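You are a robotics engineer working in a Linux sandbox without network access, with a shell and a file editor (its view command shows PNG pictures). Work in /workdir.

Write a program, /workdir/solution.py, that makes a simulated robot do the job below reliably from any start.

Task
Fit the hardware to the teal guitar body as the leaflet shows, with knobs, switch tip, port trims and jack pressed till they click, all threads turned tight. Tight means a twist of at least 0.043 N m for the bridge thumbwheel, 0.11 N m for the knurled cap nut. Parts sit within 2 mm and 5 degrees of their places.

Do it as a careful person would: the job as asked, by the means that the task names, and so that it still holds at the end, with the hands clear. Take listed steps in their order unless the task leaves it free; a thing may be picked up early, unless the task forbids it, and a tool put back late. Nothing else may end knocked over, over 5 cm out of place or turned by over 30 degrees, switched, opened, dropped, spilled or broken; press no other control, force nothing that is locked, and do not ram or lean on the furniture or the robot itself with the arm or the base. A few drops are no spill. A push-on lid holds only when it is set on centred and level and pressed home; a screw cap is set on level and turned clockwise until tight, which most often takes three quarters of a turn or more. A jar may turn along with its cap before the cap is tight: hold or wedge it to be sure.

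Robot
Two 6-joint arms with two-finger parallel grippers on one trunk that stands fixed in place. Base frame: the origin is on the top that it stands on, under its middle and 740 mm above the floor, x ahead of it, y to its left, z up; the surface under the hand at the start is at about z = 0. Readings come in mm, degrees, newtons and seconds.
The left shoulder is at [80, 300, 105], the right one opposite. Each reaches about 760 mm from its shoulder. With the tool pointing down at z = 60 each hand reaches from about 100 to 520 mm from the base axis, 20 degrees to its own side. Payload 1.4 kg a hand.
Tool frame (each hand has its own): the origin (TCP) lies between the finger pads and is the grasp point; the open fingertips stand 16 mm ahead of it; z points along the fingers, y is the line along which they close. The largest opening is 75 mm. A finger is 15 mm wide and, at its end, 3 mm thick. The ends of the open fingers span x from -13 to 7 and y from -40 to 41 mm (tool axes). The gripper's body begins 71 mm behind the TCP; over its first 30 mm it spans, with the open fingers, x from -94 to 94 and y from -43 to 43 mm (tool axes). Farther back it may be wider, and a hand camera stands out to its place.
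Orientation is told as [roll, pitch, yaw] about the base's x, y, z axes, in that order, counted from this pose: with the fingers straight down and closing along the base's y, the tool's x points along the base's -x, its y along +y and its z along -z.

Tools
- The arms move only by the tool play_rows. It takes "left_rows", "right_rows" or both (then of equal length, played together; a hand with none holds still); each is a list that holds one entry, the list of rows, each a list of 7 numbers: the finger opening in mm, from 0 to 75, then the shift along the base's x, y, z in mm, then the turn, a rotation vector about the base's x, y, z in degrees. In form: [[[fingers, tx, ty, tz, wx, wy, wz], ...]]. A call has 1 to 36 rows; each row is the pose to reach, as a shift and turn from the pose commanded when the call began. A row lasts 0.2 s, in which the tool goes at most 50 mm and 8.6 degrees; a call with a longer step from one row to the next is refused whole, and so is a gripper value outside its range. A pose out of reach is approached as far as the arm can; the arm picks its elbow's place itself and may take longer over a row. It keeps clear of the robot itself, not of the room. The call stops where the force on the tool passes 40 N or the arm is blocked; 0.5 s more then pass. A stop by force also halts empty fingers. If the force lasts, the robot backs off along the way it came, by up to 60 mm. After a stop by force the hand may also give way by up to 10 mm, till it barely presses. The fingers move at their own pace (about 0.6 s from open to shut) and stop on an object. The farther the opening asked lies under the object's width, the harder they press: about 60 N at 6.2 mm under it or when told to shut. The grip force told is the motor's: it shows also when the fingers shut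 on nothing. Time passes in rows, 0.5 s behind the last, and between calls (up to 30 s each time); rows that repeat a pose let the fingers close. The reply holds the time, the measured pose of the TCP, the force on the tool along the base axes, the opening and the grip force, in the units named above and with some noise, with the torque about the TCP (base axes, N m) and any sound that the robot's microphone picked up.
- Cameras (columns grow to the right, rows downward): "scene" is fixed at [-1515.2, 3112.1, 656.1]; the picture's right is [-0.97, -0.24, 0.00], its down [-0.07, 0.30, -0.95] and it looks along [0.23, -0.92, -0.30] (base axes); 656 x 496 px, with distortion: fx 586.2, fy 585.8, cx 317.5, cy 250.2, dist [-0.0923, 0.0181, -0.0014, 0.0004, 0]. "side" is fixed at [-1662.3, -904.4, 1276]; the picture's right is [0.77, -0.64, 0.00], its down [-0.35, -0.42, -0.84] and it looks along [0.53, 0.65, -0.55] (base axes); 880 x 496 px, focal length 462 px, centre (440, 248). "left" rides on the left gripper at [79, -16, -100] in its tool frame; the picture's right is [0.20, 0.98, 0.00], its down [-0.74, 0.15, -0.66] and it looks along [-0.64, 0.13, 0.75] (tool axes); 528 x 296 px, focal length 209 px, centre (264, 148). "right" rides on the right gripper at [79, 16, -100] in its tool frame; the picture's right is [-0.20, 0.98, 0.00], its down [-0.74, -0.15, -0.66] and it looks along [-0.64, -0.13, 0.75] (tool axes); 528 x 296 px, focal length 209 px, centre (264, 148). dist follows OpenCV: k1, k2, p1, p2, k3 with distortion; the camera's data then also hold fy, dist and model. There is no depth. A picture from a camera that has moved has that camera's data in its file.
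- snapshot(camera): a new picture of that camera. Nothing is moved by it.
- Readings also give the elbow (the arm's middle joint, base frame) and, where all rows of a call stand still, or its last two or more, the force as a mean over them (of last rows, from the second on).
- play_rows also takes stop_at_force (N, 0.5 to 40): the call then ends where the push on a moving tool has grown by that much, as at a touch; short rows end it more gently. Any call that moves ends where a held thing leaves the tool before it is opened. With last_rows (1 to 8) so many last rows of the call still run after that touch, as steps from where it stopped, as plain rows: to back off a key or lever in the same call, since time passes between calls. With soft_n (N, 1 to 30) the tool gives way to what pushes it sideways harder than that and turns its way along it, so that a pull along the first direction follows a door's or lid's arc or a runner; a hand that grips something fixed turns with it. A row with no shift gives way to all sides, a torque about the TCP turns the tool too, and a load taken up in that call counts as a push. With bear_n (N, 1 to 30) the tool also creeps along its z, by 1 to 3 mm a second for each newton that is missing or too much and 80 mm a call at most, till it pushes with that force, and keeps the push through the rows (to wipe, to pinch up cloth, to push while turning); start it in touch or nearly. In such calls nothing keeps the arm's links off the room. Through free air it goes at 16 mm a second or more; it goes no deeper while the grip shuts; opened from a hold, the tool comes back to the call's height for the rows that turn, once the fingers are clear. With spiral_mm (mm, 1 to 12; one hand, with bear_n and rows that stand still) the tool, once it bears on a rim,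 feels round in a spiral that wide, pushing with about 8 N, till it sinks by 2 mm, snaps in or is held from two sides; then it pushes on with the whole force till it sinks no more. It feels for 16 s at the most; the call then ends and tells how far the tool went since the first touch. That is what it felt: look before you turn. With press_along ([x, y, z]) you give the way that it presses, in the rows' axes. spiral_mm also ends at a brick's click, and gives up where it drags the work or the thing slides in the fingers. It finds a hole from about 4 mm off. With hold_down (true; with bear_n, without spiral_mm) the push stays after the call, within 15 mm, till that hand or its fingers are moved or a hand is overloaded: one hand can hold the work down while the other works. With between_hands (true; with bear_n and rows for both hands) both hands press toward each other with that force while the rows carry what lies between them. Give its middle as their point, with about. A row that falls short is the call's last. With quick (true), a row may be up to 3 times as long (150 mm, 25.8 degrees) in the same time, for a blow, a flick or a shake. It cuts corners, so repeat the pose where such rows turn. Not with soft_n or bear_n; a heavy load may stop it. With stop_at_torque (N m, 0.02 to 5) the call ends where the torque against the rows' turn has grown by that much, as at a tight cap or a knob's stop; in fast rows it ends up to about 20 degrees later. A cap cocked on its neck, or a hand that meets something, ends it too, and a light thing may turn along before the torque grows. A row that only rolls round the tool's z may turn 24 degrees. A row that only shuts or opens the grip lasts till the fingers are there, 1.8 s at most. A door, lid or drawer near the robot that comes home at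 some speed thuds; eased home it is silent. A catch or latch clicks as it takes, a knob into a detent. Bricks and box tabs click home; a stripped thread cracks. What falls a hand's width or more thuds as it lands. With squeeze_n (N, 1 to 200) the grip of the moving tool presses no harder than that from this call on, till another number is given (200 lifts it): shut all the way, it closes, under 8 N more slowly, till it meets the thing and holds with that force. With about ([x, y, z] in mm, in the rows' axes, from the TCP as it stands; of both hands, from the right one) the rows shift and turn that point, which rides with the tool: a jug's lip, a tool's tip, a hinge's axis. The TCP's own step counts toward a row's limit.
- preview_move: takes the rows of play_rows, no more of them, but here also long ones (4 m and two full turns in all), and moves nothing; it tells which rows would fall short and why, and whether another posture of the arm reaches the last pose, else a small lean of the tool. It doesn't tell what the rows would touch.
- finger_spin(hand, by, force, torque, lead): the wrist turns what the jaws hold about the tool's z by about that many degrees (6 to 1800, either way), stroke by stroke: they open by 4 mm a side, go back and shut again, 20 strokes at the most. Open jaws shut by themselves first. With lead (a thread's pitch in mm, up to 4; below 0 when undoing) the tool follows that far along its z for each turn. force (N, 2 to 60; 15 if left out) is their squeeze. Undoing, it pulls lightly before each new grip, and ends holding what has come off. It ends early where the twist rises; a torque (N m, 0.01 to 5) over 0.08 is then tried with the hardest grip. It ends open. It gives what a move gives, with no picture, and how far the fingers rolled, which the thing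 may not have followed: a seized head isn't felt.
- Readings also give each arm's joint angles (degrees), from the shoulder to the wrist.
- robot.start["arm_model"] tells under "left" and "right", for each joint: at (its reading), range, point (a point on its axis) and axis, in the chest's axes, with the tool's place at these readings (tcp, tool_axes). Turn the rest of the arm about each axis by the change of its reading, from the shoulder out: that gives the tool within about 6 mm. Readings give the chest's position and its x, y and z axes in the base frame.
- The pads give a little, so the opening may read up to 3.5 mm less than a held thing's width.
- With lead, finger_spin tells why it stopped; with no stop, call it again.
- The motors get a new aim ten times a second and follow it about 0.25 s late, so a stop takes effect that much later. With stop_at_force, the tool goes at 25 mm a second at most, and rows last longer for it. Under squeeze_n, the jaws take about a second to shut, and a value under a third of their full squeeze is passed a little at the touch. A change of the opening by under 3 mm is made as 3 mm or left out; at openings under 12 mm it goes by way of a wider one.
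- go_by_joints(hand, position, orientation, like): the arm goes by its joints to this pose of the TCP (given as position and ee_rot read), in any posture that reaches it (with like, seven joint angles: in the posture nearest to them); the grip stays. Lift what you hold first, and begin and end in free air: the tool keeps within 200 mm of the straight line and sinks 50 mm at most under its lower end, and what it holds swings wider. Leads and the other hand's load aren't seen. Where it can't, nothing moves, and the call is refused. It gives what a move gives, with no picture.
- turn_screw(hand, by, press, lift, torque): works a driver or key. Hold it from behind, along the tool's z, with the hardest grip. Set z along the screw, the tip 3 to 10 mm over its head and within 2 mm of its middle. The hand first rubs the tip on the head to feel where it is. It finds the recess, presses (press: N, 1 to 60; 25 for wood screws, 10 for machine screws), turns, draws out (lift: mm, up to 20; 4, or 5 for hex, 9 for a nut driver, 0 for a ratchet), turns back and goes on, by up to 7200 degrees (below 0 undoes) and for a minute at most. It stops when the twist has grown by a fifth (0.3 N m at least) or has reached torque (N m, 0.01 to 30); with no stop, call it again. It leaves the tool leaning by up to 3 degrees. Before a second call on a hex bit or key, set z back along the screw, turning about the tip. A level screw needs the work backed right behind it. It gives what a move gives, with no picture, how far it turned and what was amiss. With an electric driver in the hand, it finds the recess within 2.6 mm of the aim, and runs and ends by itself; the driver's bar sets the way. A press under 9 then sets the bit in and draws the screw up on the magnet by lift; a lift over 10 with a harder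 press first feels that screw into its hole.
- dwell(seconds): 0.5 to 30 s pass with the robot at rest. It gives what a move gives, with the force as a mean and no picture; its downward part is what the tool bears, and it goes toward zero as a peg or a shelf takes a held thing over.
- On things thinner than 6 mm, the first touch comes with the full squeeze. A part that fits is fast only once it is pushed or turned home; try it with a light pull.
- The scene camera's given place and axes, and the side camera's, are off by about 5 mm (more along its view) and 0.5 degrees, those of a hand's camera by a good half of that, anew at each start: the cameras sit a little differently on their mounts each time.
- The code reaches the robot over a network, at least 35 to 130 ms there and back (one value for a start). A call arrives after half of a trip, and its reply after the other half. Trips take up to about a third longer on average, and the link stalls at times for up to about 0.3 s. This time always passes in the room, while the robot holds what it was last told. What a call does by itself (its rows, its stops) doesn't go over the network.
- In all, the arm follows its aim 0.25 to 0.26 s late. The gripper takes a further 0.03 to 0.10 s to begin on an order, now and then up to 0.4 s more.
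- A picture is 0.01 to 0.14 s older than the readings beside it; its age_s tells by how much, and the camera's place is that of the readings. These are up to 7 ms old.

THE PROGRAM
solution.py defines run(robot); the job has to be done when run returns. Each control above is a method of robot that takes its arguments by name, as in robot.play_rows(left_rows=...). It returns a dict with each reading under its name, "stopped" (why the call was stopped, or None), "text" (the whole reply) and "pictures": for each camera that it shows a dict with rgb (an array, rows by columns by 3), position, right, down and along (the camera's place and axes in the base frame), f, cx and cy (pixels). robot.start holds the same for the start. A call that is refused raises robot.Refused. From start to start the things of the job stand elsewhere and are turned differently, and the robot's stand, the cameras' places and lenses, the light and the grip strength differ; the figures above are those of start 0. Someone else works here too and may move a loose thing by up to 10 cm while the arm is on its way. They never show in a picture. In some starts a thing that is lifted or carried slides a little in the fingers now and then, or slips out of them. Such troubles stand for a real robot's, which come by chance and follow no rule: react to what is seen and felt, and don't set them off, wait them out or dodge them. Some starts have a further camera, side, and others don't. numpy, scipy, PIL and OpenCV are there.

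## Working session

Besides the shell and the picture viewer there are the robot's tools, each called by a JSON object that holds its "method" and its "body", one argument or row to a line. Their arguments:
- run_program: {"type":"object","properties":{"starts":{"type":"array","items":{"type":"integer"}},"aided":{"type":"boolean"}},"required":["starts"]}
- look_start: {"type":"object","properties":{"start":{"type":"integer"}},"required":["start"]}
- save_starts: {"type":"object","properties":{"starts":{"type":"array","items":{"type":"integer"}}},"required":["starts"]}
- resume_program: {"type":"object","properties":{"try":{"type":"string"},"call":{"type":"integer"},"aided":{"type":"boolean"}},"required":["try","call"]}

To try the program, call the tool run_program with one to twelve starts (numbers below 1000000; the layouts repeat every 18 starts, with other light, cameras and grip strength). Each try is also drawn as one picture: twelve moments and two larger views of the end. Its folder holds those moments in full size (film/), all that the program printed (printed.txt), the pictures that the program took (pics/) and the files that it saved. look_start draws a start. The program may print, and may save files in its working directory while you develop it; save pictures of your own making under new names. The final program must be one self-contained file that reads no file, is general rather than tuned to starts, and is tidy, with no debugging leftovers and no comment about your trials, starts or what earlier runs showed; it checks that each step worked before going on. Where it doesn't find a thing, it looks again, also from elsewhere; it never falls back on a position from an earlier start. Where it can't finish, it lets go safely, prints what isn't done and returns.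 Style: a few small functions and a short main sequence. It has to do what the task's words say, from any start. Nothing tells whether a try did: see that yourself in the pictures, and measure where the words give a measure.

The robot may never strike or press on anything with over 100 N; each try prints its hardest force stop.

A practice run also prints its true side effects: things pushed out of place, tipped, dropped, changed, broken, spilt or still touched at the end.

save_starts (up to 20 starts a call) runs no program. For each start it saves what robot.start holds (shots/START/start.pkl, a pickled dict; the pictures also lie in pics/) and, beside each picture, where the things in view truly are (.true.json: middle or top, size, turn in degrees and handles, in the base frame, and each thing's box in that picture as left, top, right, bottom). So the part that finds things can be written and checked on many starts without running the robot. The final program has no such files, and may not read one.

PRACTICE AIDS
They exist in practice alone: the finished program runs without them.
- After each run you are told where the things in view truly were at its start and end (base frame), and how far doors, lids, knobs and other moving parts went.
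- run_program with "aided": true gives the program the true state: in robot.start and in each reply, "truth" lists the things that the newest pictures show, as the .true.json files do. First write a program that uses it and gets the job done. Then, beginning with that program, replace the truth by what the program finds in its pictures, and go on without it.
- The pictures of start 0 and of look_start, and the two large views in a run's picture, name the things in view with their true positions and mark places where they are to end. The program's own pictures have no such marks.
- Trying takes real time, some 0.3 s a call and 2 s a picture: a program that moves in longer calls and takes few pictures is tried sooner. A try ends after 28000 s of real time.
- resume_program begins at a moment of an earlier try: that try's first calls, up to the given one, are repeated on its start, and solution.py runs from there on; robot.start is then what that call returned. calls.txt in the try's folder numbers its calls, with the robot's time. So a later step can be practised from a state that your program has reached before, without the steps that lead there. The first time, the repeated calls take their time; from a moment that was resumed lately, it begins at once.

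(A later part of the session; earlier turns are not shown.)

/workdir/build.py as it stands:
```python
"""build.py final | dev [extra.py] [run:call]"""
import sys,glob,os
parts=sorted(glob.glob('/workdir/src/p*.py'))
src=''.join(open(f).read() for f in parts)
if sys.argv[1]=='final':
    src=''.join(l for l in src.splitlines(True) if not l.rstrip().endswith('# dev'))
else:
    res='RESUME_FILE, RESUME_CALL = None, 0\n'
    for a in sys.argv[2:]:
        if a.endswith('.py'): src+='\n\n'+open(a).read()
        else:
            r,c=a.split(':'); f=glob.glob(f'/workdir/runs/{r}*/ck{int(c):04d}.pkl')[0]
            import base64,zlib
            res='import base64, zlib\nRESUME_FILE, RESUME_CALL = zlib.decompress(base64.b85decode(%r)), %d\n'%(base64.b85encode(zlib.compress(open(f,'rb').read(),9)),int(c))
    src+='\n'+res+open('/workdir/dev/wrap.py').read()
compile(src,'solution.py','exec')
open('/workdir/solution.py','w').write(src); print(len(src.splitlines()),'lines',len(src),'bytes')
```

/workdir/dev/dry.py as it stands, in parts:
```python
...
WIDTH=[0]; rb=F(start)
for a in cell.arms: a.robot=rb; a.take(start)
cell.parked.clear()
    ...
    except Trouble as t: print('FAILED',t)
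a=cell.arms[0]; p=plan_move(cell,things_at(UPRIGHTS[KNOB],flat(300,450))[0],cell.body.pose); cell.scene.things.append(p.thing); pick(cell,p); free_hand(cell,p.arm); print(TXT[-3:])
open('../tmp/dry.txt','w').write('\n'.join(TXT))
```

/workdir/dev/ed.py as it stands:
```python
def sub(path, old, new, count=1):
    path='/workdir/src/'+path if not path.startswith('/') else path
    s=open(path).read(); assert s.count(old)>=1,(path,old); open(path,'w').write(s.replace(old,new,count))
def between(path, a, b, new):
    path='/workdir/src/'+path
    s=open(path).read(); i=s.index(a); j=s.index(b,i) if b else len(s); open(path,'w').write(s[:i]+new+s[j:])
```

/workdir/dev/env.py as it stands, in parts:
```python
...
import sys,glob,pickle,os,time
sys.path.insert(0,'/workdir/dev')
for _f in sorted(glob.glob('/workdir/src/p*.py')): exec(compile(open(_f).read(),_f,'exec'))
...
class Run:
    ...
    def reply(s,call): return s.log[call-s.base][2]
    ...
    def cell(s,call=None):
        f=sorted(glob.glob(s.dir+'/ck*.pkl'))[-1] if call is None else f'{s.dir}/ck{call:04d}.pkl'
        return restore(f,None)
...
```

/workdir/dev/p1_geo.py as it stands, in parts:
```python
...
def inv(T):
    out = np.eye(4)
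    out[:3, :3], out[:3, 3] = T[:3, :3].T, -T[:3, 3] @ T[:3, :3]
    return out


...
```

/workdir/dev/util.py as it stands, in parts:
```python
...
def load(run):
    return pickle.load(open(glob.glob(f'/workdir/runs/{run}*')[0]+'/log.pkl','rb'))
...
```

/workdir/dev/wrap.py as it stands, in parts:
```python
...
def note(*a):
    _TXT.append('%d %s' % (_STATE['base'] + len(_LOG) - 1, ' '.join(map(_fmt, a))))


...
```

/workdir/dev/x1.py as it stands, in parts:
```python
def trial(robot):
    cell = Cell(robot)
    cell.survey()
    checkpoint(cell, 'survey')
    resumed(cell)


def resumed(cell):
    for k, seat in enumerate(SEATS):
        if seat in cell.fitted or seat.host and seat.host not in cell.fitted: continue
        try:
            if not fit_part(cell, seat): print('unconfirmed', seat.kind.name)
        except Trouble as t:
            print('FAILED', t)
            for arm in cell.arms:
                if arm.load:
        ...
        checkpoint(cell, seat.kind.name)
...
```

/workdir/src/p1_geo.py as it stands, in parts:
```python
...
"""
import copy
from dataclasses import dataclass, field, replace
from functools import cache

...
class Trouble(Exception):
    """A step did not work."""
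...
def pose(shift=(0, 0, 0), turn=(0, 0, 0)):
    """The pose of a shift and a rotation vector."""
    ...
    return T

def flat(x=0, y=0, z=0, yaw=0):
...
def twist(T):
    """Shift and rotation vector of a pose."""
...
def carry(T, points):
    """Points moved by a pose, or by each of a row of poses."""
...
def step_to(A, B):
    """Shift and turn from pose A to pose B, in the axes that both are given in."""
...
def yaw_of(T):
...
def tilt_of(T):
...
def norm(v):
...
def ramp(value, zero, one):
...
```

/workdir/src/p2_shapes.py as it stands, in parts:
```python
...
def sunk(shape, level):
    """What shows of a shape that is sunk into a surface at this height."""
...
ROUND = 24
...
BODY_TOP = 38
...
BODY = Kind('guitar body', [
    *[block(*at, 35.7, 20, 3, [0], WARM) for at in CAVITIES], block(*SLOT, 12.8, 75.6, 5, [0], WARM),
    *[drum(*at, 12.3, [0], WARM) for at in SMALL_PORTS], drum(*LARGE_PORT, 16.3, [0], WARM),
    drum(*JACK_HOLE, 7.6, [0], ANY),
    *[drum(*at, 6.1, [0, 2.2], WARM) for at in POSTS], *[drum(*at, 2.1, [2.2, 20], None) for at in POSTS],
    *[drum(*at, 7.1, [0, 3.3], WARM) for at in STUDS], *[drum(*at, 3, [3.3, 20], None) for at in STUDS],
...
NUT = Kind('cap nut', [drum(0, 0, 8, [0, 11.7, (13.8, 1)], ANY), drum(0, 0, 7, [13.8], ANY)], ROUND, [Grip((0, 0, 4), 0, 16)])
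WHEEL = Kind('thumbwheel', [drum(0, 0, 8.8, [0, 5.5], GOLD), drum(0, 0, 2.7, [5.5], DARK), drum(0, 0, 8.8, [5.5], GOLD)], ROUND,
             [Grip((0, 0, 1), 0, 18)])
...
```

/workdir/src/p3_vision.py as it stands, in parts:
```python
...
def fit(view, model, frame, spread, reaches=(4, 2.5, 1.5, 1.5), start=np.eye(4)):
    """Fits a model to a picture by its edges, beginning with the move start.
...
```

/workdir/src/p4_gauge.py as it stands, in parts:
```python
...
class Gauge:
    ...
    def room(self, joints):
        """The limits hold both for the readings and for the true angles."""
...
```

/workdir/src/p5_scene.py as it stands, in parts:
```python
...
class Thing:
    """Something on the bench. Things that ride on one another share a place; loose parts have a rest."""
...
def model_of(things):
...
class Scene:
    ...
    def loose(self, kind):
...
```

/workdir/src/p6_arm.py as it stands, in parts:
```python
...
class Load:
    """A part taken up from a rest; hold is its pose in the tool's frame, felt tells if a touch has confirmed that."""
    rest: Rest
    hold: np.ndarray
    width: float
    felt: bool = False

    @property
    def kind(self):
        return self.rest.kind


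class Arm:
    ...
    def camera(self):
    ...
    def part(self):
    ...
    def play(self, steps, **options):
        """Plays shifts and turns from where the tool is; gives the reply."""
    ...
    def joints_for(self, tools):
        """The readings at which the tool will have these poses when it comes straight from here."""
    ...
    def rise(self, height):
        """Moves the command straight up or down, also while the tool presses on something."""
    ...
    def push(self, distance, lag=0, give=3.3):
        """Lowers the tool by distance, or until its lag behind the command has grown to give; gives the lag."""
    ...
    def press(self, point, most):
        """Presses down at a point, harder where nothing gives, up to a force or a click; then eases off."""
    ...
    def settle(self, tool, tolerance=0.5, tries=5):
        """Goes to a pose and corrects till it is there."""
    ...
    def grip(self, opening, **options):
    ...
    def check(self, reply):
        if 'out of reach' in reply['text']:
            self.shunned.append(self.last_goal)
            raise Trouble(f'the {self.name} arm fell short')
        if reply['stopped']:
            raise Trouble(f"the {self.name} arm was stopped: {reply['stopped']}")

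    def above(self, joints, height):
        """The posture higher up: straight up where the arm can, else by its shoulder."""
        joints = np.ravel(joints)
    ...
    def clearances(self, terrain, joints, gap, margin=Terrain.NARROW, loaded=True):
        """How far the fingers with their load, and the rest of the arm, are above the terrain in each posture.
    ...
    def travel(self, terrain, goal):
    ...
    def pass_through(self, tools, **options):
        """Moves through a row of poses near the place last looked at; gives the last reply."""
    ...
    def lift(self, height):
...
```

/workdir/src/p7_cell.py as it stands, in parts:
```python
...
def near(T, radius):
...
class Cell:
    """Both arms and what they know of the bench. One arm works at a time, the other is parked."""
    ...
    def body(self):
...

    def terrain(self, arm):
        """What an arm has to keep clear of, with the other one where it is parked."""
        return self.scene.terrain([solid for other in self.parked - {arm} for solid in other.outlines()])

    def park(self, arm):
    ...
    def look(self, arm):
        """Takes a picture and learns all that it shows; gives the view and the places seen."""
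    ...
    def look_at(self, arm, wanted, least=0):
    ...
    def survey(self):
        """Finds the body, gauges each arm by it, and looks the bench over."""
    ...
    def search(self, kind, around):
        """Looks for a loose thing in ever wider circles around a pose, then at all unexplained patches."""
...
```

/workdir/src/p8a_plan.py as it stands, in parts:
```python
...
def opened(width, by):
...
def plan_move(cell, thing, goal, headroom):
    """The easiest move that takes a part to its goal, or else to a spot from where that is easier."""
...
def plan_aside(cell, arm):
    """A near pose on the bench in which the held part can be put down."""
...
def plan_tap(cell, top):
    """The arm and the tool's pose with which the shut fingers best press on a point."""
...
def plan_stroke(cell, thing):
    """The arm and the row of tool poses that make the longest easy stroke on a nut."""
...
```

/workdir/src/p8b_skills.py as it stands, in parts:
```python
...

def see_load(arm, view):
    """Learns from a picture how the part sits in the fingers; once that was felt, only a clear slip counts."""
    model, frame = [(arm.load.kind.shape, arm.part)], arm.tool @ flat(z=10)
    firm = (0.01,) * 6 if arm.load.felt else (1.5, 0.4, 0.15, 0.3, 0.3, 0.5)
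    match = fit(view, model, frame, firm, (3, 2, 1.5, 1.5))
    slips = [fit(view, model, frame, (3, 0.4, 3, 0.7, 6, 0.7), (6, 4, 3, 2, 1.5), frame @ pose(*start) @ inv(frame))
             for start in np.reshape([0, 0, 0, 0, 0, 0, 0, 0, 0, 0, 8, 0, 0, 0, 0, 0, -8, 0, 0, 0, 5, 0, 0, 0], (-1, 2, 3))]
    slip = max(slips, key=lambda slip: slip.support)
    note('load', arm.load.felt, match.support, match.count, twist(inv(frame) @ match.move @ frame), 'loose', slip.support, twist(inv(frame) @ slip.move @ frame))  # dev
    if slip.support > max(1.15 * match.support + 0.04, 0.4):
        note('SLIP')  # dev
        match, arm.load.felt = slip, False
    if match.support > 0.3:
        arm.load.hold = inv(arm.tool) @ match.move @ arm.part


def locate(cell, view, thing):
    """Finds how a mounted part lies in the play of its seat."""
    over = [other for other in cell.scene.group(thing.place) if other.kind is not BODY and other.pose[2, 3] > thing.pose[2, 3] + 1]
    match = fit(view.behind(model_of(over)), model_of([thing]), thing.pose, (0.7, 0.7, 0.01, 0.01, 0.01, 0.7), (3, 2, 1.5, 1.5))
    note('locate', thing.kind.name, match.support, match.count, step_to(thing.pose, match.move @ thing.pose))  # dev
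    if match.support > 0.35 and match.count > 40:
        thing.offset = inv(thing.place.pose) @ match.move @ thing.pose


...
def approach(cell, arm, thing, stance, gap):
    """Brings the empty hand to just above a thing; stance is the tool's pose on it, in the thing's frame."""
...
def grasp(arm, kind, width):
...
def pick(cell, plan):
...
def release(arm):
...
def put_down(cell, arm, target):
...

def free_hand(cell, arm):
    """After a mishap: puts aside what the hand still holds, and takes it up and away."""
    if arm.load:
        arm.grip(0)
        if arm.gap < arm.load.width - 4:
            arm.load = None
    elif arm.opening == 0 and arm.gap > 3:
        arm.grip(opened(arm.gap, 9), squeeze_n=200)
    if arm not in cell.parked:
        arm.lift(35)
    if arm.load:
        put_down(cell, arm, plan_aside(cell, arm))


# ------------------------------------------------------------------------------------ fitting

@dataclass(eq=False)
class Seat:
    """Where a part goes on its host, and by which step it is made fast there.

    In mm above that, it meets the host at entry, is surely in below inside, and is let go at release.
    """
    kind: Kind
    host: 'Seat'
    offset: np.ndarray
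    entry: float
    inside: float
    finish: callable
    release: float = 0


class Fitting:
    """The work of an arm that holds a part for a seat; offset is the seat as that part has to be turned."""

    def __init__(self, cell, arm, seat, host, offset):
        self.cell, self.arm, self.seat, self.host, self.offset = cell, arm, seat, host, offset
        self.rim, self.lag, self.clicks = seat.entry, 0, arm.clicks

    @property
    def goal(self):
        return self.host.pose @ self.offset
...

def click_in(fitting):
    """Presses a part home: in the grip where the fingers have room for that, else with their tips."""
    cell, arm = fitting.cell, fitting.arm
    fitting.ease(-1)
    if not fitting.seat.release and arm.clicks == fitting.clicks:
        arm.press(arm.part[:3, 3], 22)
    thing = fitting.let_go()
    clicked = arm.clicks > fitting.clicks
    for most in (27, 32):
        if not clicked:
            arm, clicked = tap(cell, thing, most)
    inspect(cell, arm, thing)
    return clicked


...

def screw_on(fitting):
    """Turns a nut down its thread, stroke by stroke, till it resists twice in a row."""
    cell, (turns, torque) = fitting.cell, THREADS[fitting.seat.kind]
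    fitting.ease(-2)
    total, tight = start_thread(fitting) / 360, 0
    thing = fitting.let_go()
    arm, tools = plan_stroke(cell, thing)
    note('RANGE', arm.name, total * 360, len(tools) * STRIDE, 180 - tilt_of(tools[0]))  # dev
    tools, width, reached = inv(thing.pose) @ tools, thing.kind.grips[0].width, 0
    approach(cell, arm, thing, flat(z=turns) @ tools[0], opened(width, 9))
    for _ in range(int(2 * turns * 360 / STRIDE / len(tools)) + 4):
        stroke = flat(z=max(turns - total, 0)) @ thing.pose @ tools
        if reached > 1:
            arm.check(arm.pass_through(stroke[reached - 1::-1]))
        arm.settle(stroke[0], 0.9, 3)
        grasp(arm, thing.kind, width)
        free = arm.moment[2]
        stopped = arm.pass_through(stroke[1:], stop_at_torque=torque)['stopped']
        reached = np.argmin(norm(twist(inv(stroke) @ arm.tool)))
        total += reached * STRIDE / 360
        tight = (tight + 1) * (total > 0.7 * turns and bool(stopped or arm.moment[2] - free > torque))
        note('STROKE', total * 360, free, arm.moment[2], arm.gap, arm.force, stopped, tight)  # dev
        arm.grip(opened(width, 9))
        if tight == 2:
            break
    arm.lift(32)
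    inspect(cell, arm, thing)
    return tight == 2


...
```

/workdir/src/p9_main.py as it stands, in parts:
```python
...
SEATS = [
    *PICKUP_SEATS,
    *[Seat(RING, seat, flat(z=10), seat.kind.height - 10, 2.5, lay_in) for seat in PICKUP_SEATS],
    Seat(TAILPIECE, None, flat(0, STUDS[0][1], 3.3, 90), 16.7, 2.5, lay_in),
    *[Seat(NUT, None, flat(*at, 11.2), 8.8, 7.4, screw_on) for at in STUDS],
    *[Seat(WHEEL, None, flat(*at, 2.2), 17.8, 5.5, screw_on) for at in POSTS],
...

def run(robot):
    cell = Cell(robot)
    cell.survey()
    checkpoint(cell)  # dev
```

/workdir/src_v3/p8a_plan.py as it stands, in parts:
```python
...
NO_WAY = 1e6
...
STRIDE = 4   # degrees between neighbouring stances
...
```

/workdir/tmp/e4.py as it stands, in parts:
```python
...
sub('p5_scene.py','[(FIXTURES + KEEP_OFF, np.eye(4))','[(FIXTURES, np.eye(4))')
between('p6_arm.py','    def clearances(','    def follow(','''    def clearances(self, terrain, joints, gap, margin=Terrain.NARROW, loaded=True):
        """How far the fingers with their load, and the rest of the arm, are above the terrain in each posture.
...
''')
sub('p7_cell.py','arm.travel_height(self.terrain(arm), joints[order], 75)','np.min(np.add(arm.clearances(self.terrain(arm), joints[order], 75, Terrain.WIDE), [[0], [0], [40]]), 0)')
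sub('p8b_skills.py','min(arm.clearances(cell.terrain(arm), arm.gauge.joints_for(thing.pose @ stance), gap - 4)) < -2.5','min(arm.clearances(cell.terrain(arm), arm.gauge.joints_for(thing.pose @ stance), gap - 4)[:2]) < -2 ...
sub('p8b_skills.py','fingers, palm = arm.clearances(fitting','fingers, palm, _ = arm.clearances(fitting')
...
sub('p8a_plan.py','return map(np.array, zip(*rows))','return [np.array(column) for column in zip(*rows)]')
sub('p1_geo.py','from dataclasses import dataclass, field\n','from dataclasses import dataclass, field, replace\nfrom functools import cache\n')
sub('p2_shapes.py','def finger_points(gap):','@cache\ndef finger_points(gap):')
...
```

```bash
cd /workdir; cat >> dev/plan18.py <<'EOF'
  import resource; print('max MB',resource.getrusage(resource.RUSAGE_SELF).ru_maxrss//1024)
EOF
(python3 dev/plan18.py 0 1 2 3 4 > tmp/pa.txt 2>&1 &  python3 dev/plan18.py 5 6 7 8 > tmp/pb.txt 2>&1; wait); cat tmp/pa.txt tmp/pb.txt
```

```text
0 by -89 ring:r65/21 knob:l95/10 jack:r236/0>l176/43 LT:l104/28 st:l85/28 st:l151/39>r7/0 (38s)
1 by -88 ring:r64/0 ring:r108/28>r0/0 jack:r208/47 st:l69/28 st:l66/0>r6/0 (51s)
2 by 13 ring:r148/28>r11/7 nut:r61/0>l1/0 whl:r64/21 jack:r199/41 (55s)
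3 by -289 ring:r208/39>r2/0 tip:r82/20 knob:l60/0>r0/0 jack:r114/39 LT:l143/34>r13/7 (57s)
4 by 209 slv:l98/10 ring:r60/0>l0/0 ring:r109/28>l1/0 nut:r60/0>l0/0 nut:l97/28 pnl:l90/28 tip:r95/28 jack:r205/14>l117/39 LT:l130/34 (72s)
max MB 136
5 by 212 blk:r311/43s>l0/0 slv:r108/28>l0/0 ring:l101/28 tail:l197/39>l0/0 nut:r60/0>l0/0 nut:r60/0>l0/0 whl:r60/0>l0/0 whl:l95/28 brg:l79/21 tip:r103/28 jack:r207/41 (77s)
6 by 307 ring:l92/28 pnl:l415/54>l0/0 knob:l144/39>l0/0 jack:r262/39>l116/39 st:l144/39>l0/0 (64s)
7 by 308 slv:r366/43s>l0/0 ring:r60/0>l0/0 ring:l82/10 tail:l296/28s>l0/0 tip:l67/20 jack:l179/0>l119/39 st:l131/34 st:l264/47>l0/0 (72s)
8 by -287 blk:r100/20>r0/0 ring:r140/34>r0/0 tail:l95/21>r5/0 brg:l63/0>r3/0 tip:r76/28 knob:l60/0>r0/0 knob:l126/34>r0/0 jack:r323/39>r130/34 (101s)
max MB 138
```

```bash
cd /workdir; cat > tmp/e5.py <<'EOF'
import sys; sys.path.insert(0,'/workdir/dev')
from ed import *
between('p8b_skills.py','def see_load(','def locate(','''def see_load(arm, view):
    """Learns from a picture how the part sits in the fingers; once that was felt, only a clear slip counts."""
    model, frame = [(arm.load.kind.shape, arm.part)], arm.tool @ flat(z=10)
    firm = (0.01,) * 6 if arm.load.felt else (1.5, 0.4, 0.15, 0.3, 0.3, 0.5)
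    match = fit(view, model, frame, firm, (3, 2, 1.5, 1.5))
    note('load', arm.load.felt, match.support, match.count, twist(inv(frame) @ match.move @ frame))  # dev
    slides = 0.3, [flat(z=-drop) for drop in (0, 4)]
    swings = 6, [frame @ pose(turn=(0, angle, 0)) @ inv(frame) for angle in (0, 8, -8)]
    for swing, starts in (slides, swings) if arm.load.kind.radius > 12 else (slides,):
        slip = max((fit(view, model, frame, (3, 0.4, 3, swing / 8, swing, swing / 8), (6, 4, 3, 2, 1.5), start)
                    for start in starts), key=lambda slip: slip.support)
        if slip.support > max(1.15 * match.support + 0.04, 0.4):
            note('SLIP', match.support, slip.support, twist(inv(frame) @ slip.move @ frame))  # dev
            match, arm.load.felt = slip, False
    if match.support > 0.3:
        arm.load.hold = inv(arm.tool) @ match.move @ arm.part


''')
between('p8b_skills.py','def free_hand(',None,'''def free_hand(cell, arm):
    """After a mishap: puts aside what the hand still holds, and takes it up and away."""
    if arm.load and arm.gap < arm.load.width - 4:
        arm.load = None
    elif not arm.load and arm.opening == 0 and arm.gap > 3:
        arm.grip(opened(arm.gap, 9), squeeze_n=200)
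    for _ in range(3):
        with suppress(Trouble):
            if arm not in cell.parked and min(arm.clearances(cell.terrain(arm), arm.joints, arm.gap)[:2]) < 25:
                arm.lift(35)
            if arm.load:
                put_down(cell, arm, plan_aside(cell, arm))
            return
    if arm.load:
        release(arm)


def inspect(cell, arm, thing):
    """Looks at a mounted part from where the hand is; tells whether it shows, and is down in its seat."""
    view = focus(cell, arm, cell.body, thing.pose[:3, 3])
    match = fit(view, model_of([thing]), thing.pose, (0.5, 0.5, 4, 4, 4, 0.7), (7, 5, 3, 2, 1.5))
    high = np.max(carry(match.move @ thing.pose, thing.kind.points)[:, 2] - carry(thing.pose, thing.kind.points)[:, 2])
    note('INSPECT', thing.kind.name, match.support, match.count, high, step_to(thing.pose, match.move @ thing.pose))  # dev
    if high < 2.5:
        locate(cell, view, thing)
    return match.support > 0.3 and high < 3.5


def tap(cell, thing, most):
    """Presses on a mounted part with the shut fingers; gives the arm."""
    top = thing.pose @ flat(z=thing.kind.height)
    arm, tool = plan_tap(cell, top)
    stance = inv(thing.pose) @ flat(z=8) @ tool
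    note('TAP', thing.kind.name, arm.name, 180 - tilt_of(tool))  # dev
    approach(cell, arm, thing, stance, 0)
    arm.settle(flat(z=3) @ thing.pose @ stance, 0.8, 2)
    arm.rise(arm.push(16) - 1)
    arm.press(top[:3, 3], most)
    arm.lift(30)
    return arm


# ------------------------------------------------------------------------------------ fitting

@dataclass(eq=False)
class Seat:
    """Where a part goes on its host, and by which sort of fitting.

    In mm above that, it meets the host at entry, is surely in below inside, and is let go at release.
    """
    kind: Kind
    host: 'Seat'
    offset: np.ndarray
    entry: float
    inside: float
    fitting: type
    release: float = 0


class Fitting:
    """The work on a part that only has to rest in its seat; offset is the seat as that part has to be turned."""

    def __init__(self, cell, arm, seat, host, offset):
        self.cell, self.arm, self.seat, self.host, self.offset = cell, arm, seat, host, offset
        self.rim, self.lag, self.tries, self.thing = seat.entry, 0, iter(range(16)), None
        self.clicks = cell.clicks

    @property
    def goal(self):
        return self.host.pose @ self.offset

    @property
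    def height(self):
        return self.arm.part[2, 3] - self.goal[2, 3]

    @property
    def to_go(self):
        """The height of the part above its seat, counted from where the rim was felt."""
        return self.height - self.rim + self.seat.entry

    @property
    def clicked(self):
        return self.cell.clicks > self.clicks

    def tool_at(self, shift):
        return pose(shift) @ self.goal @ inv(self.arm.load.hold)

    def focus(self):
        view = focus(self.cell, self.arm, self.host, self.goal[:3, 3])
        if self.host.kind is not BODY:
            locate(self.cell, view, self.host)

    def arrive(self):
        arm = self.arm
        self.cell.travel(arm, arm.above(arm.gauge.joints_for(self.tool_at((0, 0, self.seat.entry))), 30))
        self.cell.look(arm)
        self.focus()

    def lower(self, aside, start, floor):
        """Lines the part up at a height, by pictures, and lowers it lightly till it is held up."""
        for _ in range(2):
            self.arm.settle(self.tool_at((*aside, start)), 0.6, 2)
            self.focus()
            miss = step_to(self.arm.tool, self.tool_at((*aside, start)))
            note('line', miss)  # dev
            if norm(miss * (1, 1, 0.2, 0.5, 0.5, 0.7)) < 0.45:
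                break
        else:
            self.arm.settle(self.tool_at((*aside, start)), 0.45, 1)
        self.lag = self.arm.push(self.height - floor)
        self.focus()

    def ease(self, height):
        """Takes the command back to this height above where the part is."""
        self.arm.rise(self.lag + height)
        self.lag = max(-height, 0)

    def feel_rim(self):
        """Rests the part beside its seat: the rim's height shows how far from the camera the part is."""
        arm, kind = self.arm, self.seat.kind
        across = (arm.tool[:2, 1] if kind.turns == ROUND else self.goal[:2, 0])
        self.lower(across / norm(across) * min(4.3, 0.62 * kind.points[:, 0].max()), self.seat.entry + 6, self.seat.entry - 6)
        error, ray = self.height - self.seat.entry, arm.part[:3, 3] - arm.camera[:3, 3]
        ray /= norm(ray)
        note('PROBE', kind.name, error, ray, step_to(self.goal, arm.part), arm.force)  # dev
        if abs(error) < 5:
            arm.load.hold = inv(arm.tool) @ pose(-error * ray * ray[2] / (ray[2] ** 2 + 0.035)) @ arm.part
            self.rim = self.height
        arm.load.felt = True
        self.ease(self.seat.entry + 3 - self.height)

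    def wiggle(self, size):
        """Rocks a part that hangs halfway in, under a light push, so that it slides off what holds it up."""
        self.ease(-1.8)
        before, phase = self.height, np.linspace(0, 2 * np.pi, 31)[1:]
        sway = size * np.c_[np.sin(5 * phase), np.sin(2 * phase), np.zeros(30)] @ self.goal[:3, :3].T
        self.arm.check(self.arm.play(np.c_[sway, np.zeros((30, 2)), 0.3 * size * np.sin(3 * phase)]))
        self.lag = self.arm.push(self.height - self.seat.release + 3, self.lag + self.height - before)
        self.focus()
        note('WIGGLE', size, before, self.height, step_to(self.goal, self.arm.part))  # dev

    def insert(self):
        """Feels the part into its seat: where it is held up, it is lifted and tried a little beside."""
        arm, seat = self.arm, self.seat
        for count in self.tries:
            if count:
                self.ease(self.rim + 3 - self.height)
            if count % 5 == 0 or not arm.load.felt:
                self.feel_rim()
            radius, angle = 0.5 * np.sqrt(max(count - 1, 0)), 2.4 * (count - 2)
            aside = carry(flat(yaw=yaw_of(arm.camera)), (0.7 * radius * np.sin(angle), radius * np.cos(angle), 0))[:2]
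            self.lower(aside, self.rim + 3, seat.release - 3)
            note('TRY', seat.kind.name, count, aside, step_to(self.goal, arm.part), self.rim, arm.force)  # dev
            for size in (3, 5):
                if seat.inside <= self.to_go < seat.entry - 3 and not self.clicked:
                    self.wiggle(size)
            if self.to_go < seat.inside or self.clicked:
                return
        raise Trouble(f'the {seat.kind.name} did not go in')

    def set_in(self):
        self.insert()
        self.ease(-1)

    def let_go(self):
        """Leaves the part in its seat, as a thing on the body."""
        kind, level = self.seat.kind, BODY_TOP - self.goal[2, 3]
        self.thing = Thing(kind, self.host.place, inv(self.host.place.pose) @ self.goal, None,
                           sunk(kind.shape, level) if level > 0 else kind.shape)
        release(self.arm)
        self.cell.scene.things.append(self.thing)
        self.cell.fitted[self.seat] = self.thing
        self.arm.lift(32)

    def secure(self):
        """Makes sure of the part once it is let go; tells whether that is confirmed."""
        if inspect(self.cell, self.arm, self.thing):
            return True
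        self.cell.look_at(self.arm, near(self.thing.pose, 50))
        if not inspect(self.cell, self.arm, self.thing):
            self.arm = tap(self.cell, self.thing, 10)
        return inspect(self.cell, self.arm, self.thing)


class PushFit(Fitting):
    """A part that clicks home: it is pressed in the grip where the fingers have room for that, else with their tips."""

    def set_in(self):
        super().set_in()
        while not (self.seat.release or self.clicked):
            self.arm.press(self.arm.part[:3, 3], 22)
            self.lag = 0
            self.focus()
            note('PRESSED', self.to_go, self.clicked)  # dev
            if self.clicked or self.to_go < 3.5:
                break
            super().set_in()

    def secure(self):
        for most in (27, 32):
            inspect(self.cell, self.arm, self.thing)
            if self.clicked:
                return True
            self.arm = tap(self.cell, self.thing, most)
        return inspect(self.cell, self.arm, self.thing) or self.clicked


class Thread(Fitting):
    """A nut: so many turns take it down its thread of 1 mm pitch, and it is ended with this twist."""
    NUTS = {NUT: (6.2, 0.155), WHEEL: (3, 0.1)}
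    turned = 0

    def set_in(self):
        """Sets the nut on and gives it a first turn, as far as the arm has room."""
        self.insert()
        self.ease(-2)
        arm, axis = self.arm, flat(*self.goal[:3, 3])
        tools = np.array([axis @ flat(yaw=-angle) @ inv(axis) @ arm.tool for angle in range(0, 121, STRIDE)])
        joints = arm.gauge.joints_for(inv(arm.correction) @ tools)
        fingers, palm, _ = arm.clearances(self.cell.terrain(arm), joints, arm.load.width + 9, loaded=False)
        count = np.argmin(np.r_[(arm.gauge.room(joints) > 4) & (fingers > -1.5) & (palm > 5), False])
        if count > 2:
            arm.check(arm.pass_through(tools[1:count]))
            self.turned = (count - 1) * STRIDE / 360

    def secure(self):
        """Turns the nut down, stroke by stroke, till it resists twice in a row."""
        cell, thing, (turns, torque) = self.cell, self.thing, self.NUTS[self.seat.kind]
        arm, tools = plan_stroke(cell, thing)
        note('RANGE', arm.name, self.turned * 360, len(tools) * STRIDE, 180 - tilt_of(tools[0]))  # dev
        tools, width, reached, tight = inv(thing.pose) @ tools, thing.kind.grips[0].width, 0, 0
        approach(cell, arm, thing, flat(z=turns) @ tools[0], opened(width, 9))
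        for _ in range(int(2 * turns * 360 / STRIDE / len(tools)) + 4):
            stroke = flat(z=max(turns - self.turned, 0)) @ thing.pose @ tools
            if reached > 1:
                arm.check(arm.pass_through(stroke[reached - 1::-1]))
            arm.settle(stroke[0], 0.9, 3)
            grasp(arm, thing.kind, width)
            free = arm.moment[2]
            stopped = arm.pass_through(stroke[1:], stop_at_torque=torque)['stopped']
            reached = np.argmin(norm(twist(inv(stroke) @ arm.tool)))
            self.turned += reached * STRIDE / 360
            tight = (tight + 1) * (self.turned > 0.7 * turns and bool(stopped or arm.moment[2] - free > torque))
            note('STROKE', self.turned * 360, free, arm.moment[2], arm.gap, arm.force, stopped, tight)  # dev
            arm.grip(opened(width, 9))
            if tight == 2:
                break
        arm.lift(32)
        inspect(cell, arm, thing)
        return tight == 2


def fetch(cell, seat, host, lost):
    """Plans the next move of a part for a seat; where none is known, it is sought, first where it was lost."""
    if not cell.scene.loose(seat.kind):
        cell.search(seat.kind, lost)
    goal = flat(z=seat.release) @ host.pose @ seat.offset
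    plans = [plan_move(cell, thing, goal, seat.entry - seat.release + 16) for thing in cell.scene.loose(seat.kind)]
    plan = min(plans, key=lambda plan: plan.cost + 200 * ramp(plan.thing.place.merit, 0.3, 0.1))
    note('PLAN', seat.kind.name, plan.arm.name, plan.cost, plan.direct, 180 - tilt_of(plan.thing.pose @ plan.stance), 180 - tilt_of(plan.target @ inv(plan.load.hold)), plan.thing.pose[:2, 3], plan.gap)  # dev
    if plan.cost >= NO_WAY:
        raise Trouble(f'the {seat.kind.name} is out of reach')
    return plan


def recover(cell, seat, trouble):
    print(f'{seat.kind.name}: {trouble}')
    for arm in cell.arms:
        free_hand(cell, arm)


def bring(cell, seat):
    """Brings a part to its seat, trying again after a mishap; gives the fitting."""
    host, lost = cell.fitted.get(seat.host, cell.body), cell.body.pose
    for _ in range(12):
        plan, fitting = fetch(cell, seat, host, lost), None
        try:
            pick(cell, plan)
            if plan.direct:
                fitting = seat.fitting(cell, plan.arm, seat, host, flat(z=-seat.release) @ inv(host.pose) @ plan.target)
                fitting.arrive()
                fitting.set_in()
                fitting.let_go()
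            else:
                put_down(cell, plan.arm, plan.target)
        except Trouble as trouble:
            lost = plan.arm.tool
            recover(cell, seat, trouble)
        if seat in cell.fitted:
            return fitting
    raise Trouble(f'the {seat.kind.name} could not be fitted')


def fit_part(cell, seat):
    """Fits a part; tells whether it is confirmed to be fast."""
    fitting = bring(cell, seat)
    for _ in range(3):
        try:
            return fitting.secure()
        except Trouble as trouble:
            recover(cell, seat, trouble)
    return False
''')
s=open('/workdir/src/p9_main.py').read().replace('lay_in','Fitting').replace('click_in','PushFit').replace('screw_on','Thread')
open('/workdir/src/p9_main.py','w').write(s)
sub('p1_geo.py','import copy\n','import copy\nfrom contextlib import suppress\n')
sub('p7_cell.py','''    def terrain(self, arm):''','''    @property
    def clicks(self):
        return sum(arm.clicks for arm in self.arms)

    def terrain(self, arm):''')
sub('p6_arm.py','''        if reply['stopped']:
            raise Trouble(f"the {self.name} arm was stopped: {reply['stopped']}")
''','''        if reply['stopped']:
            raise Trouble(f"the {self.name} arm was stopped: {reply['stopped']}")
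        if self.load and self.gap < self.load.width - 4:
            raise Trouble(f'the {self.load.kind.name} slipped out')
''')
EOF
python3 tmp/e5.py; grep -h -A3 "held thing left" runs/016_*/log.txt | cut -c1-200; python3 - <<'EOF'
import sys; sys.path.insert(0,'/workdir/dev')
from env import *
for s in (0,1,2,3,4,5,6,7,8,9,13,17):
    R=Run(f'016_start{s}')
    for i,(n,k,r) in enumerate(R.log):
        if 'left the tool' in str(r.get('stopped')):
            h='left' if 'left_rows' in k else 'right'
            print(s,i,[R.log[j][2].get(h+'_finger_gap') for j in range(i-1,i+2)])
EOF
```

```text
1401 TEXT play_rows stopped in row 5 (right hand): the held thing left the tool; the commanded pose is now the measured one
1401 PRINT large port trim: the right arm was stopped: stopped in row 5 (right hand): the held thing left the tool; the commanded pose is now the measured one
1405 sight jack 0.52 274 1.72 [-0.70 1.15 0.18 -0.27 -0.11 -0.40]
1405 sight small port trim 0.78 76 0.70 [-0.54 -0.89 0.15 -0.06 0.04 0.13]
1405 cand large port trim 24 [166.3 -6.59] 0.90 0.97 119 0.92 [0.15 0.06 -0.14]
--
300 TEXT play_rows stopped in row 5 (left hand): the held thing left the tool; the commanded pose is now the measured one
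300 PRINT tailpiece: the left arm was stopped: stopped in row 5 (left hand): the held thing left the tool; the commanded pose is now the measured one
304 sight knob 1.00 45 1.14 [1.70 0.75 -3.20 0.05 -0.05 0.24]
304 cand tailpiece 2 [593.3 562.9] 0.92 1.00 54 1.00 [0.21 0.04 -0.06]
304 new tailpiece [591.9 561.0] 96.4 0.91
--
1183 TEXT play_rows stopped in row 16 (right hand): the held thing left the tool; the commanded pose is now the measured one
1183 PRINT jack: the right arm was stopped: stopped in row 16 (right hand): the held thing left the tool; the commanded pose is now the measured one
1187 sight knob 0.73 567 3.54 [-0.17 -0.37 0.15 -0.65 -0.05 0.08]
1187 cand jack 24 [240.8 -238.3] 0.56 0.27 88 1.00 [0.17 0.06 -0.05]
1187 cand jack 1 [239.5 -242.6] 0.73 0.35 83 1.00 [0.17 0.06 -0.05]
--
1194 TEXT play_rows stopped in row 5 (left hand): the held thing left the tool; the commanded pose is now the measured one
1194 PRINT jack: the left arm was stopped: stopped in row 5 (left hand): the held thing left the tool; the commanded pose is now the measured one
1198 sight knob 0.74 549 4.07 [-0.09 -0.94 -0.54 -0.53 -0.10 -0.08]
1198 cand knob 24 [182.4 45.9] 0.63 0.37 40 0.82 [-0.13 0.08 -0.08]
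1198 cand jack 24 [182.1 57.4] 0.64 0.27 82 0.99 [-0.13 0.08 -0.08]
2 1183 [20.3, 0.0, 0.0]
5 1194 [20.3, 0.0, 0.0]
13 1401 [37.0, 0.0, 0.0]
17 300 [16.9, 0.0, 0.0]
```

```bash
cd /workdir; cat > tmp/e6.py <<'EOF'
import sys; sys.path.insert(0,'/workdir/dev')
from ed import *
between('p9_main.py','def run(robot):',None,'''def run(robot):
    cell, unsure = Cell(robot), []
    try:
        cell.survey()
        for seat in SEATS:
            if not fit_part(cell, seat):
                unsure.append(seat.kind.name)
    except Trouble as trouble:
        print(f'Stopped: {trouble}.')
    for arm in cell.arms:
        free_hand(cell, arm)
        with suppress(Trouble):
            cell.park(arm)
    undone = [seat.kind.name for seat in SEATS if seat not in cell.fitted]
    print(f"Not fitted: {', '.join(undone) or 'nothing'}. Fitted but not confirmed: {', '.join(unsure) or 'nothing'}.")
''')
s=open('/workdir/dev/dry.py').read()
s=s.replace("cell.body.pose); cell.scene","cell.body.pose,20); cell.scene").replace("a.robot=rb;","a.robot=rb; a.shunned=[]; a.last_goal=np.zeros(6);")
open('/workdir/dev/dry.py','w').write(s)
EOF
python3 tmp/e6.py; cd dev; timeout 550 python3 dry.py 2>&1 | tail -40
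```

```text
black pickup True 23
silver pickup True 46
pickup ring True 68
pickup ring True 107
tailpiece True 130
cap nut False 328
cap nut False 526
thumbwheel False 655
thumbwheel False 769
bridge True 792
control panel True 816
switch tip True 906
knob True 993
knob True 1080
knob True 1167
knob True 1256
jack True 1350
FAILED the large port trim is out of reach
small port trim True 1421
small port trim True 1493
['0 push 3.30 left 2.10 lag -0.00 [0.90 -0.20 -0.20]', '0 push 2.50 left -0.40 lag -0.00 [0.90 -0.20 -0.20]', '0 put down [312.0 468.0 -9.40] 0.00 [0.90 -0.20 -0.20]']
```

```bash
cd /workdir; python3 build.py dev dev/x1.py
```

```text
2133 lines 102505 bytes
```

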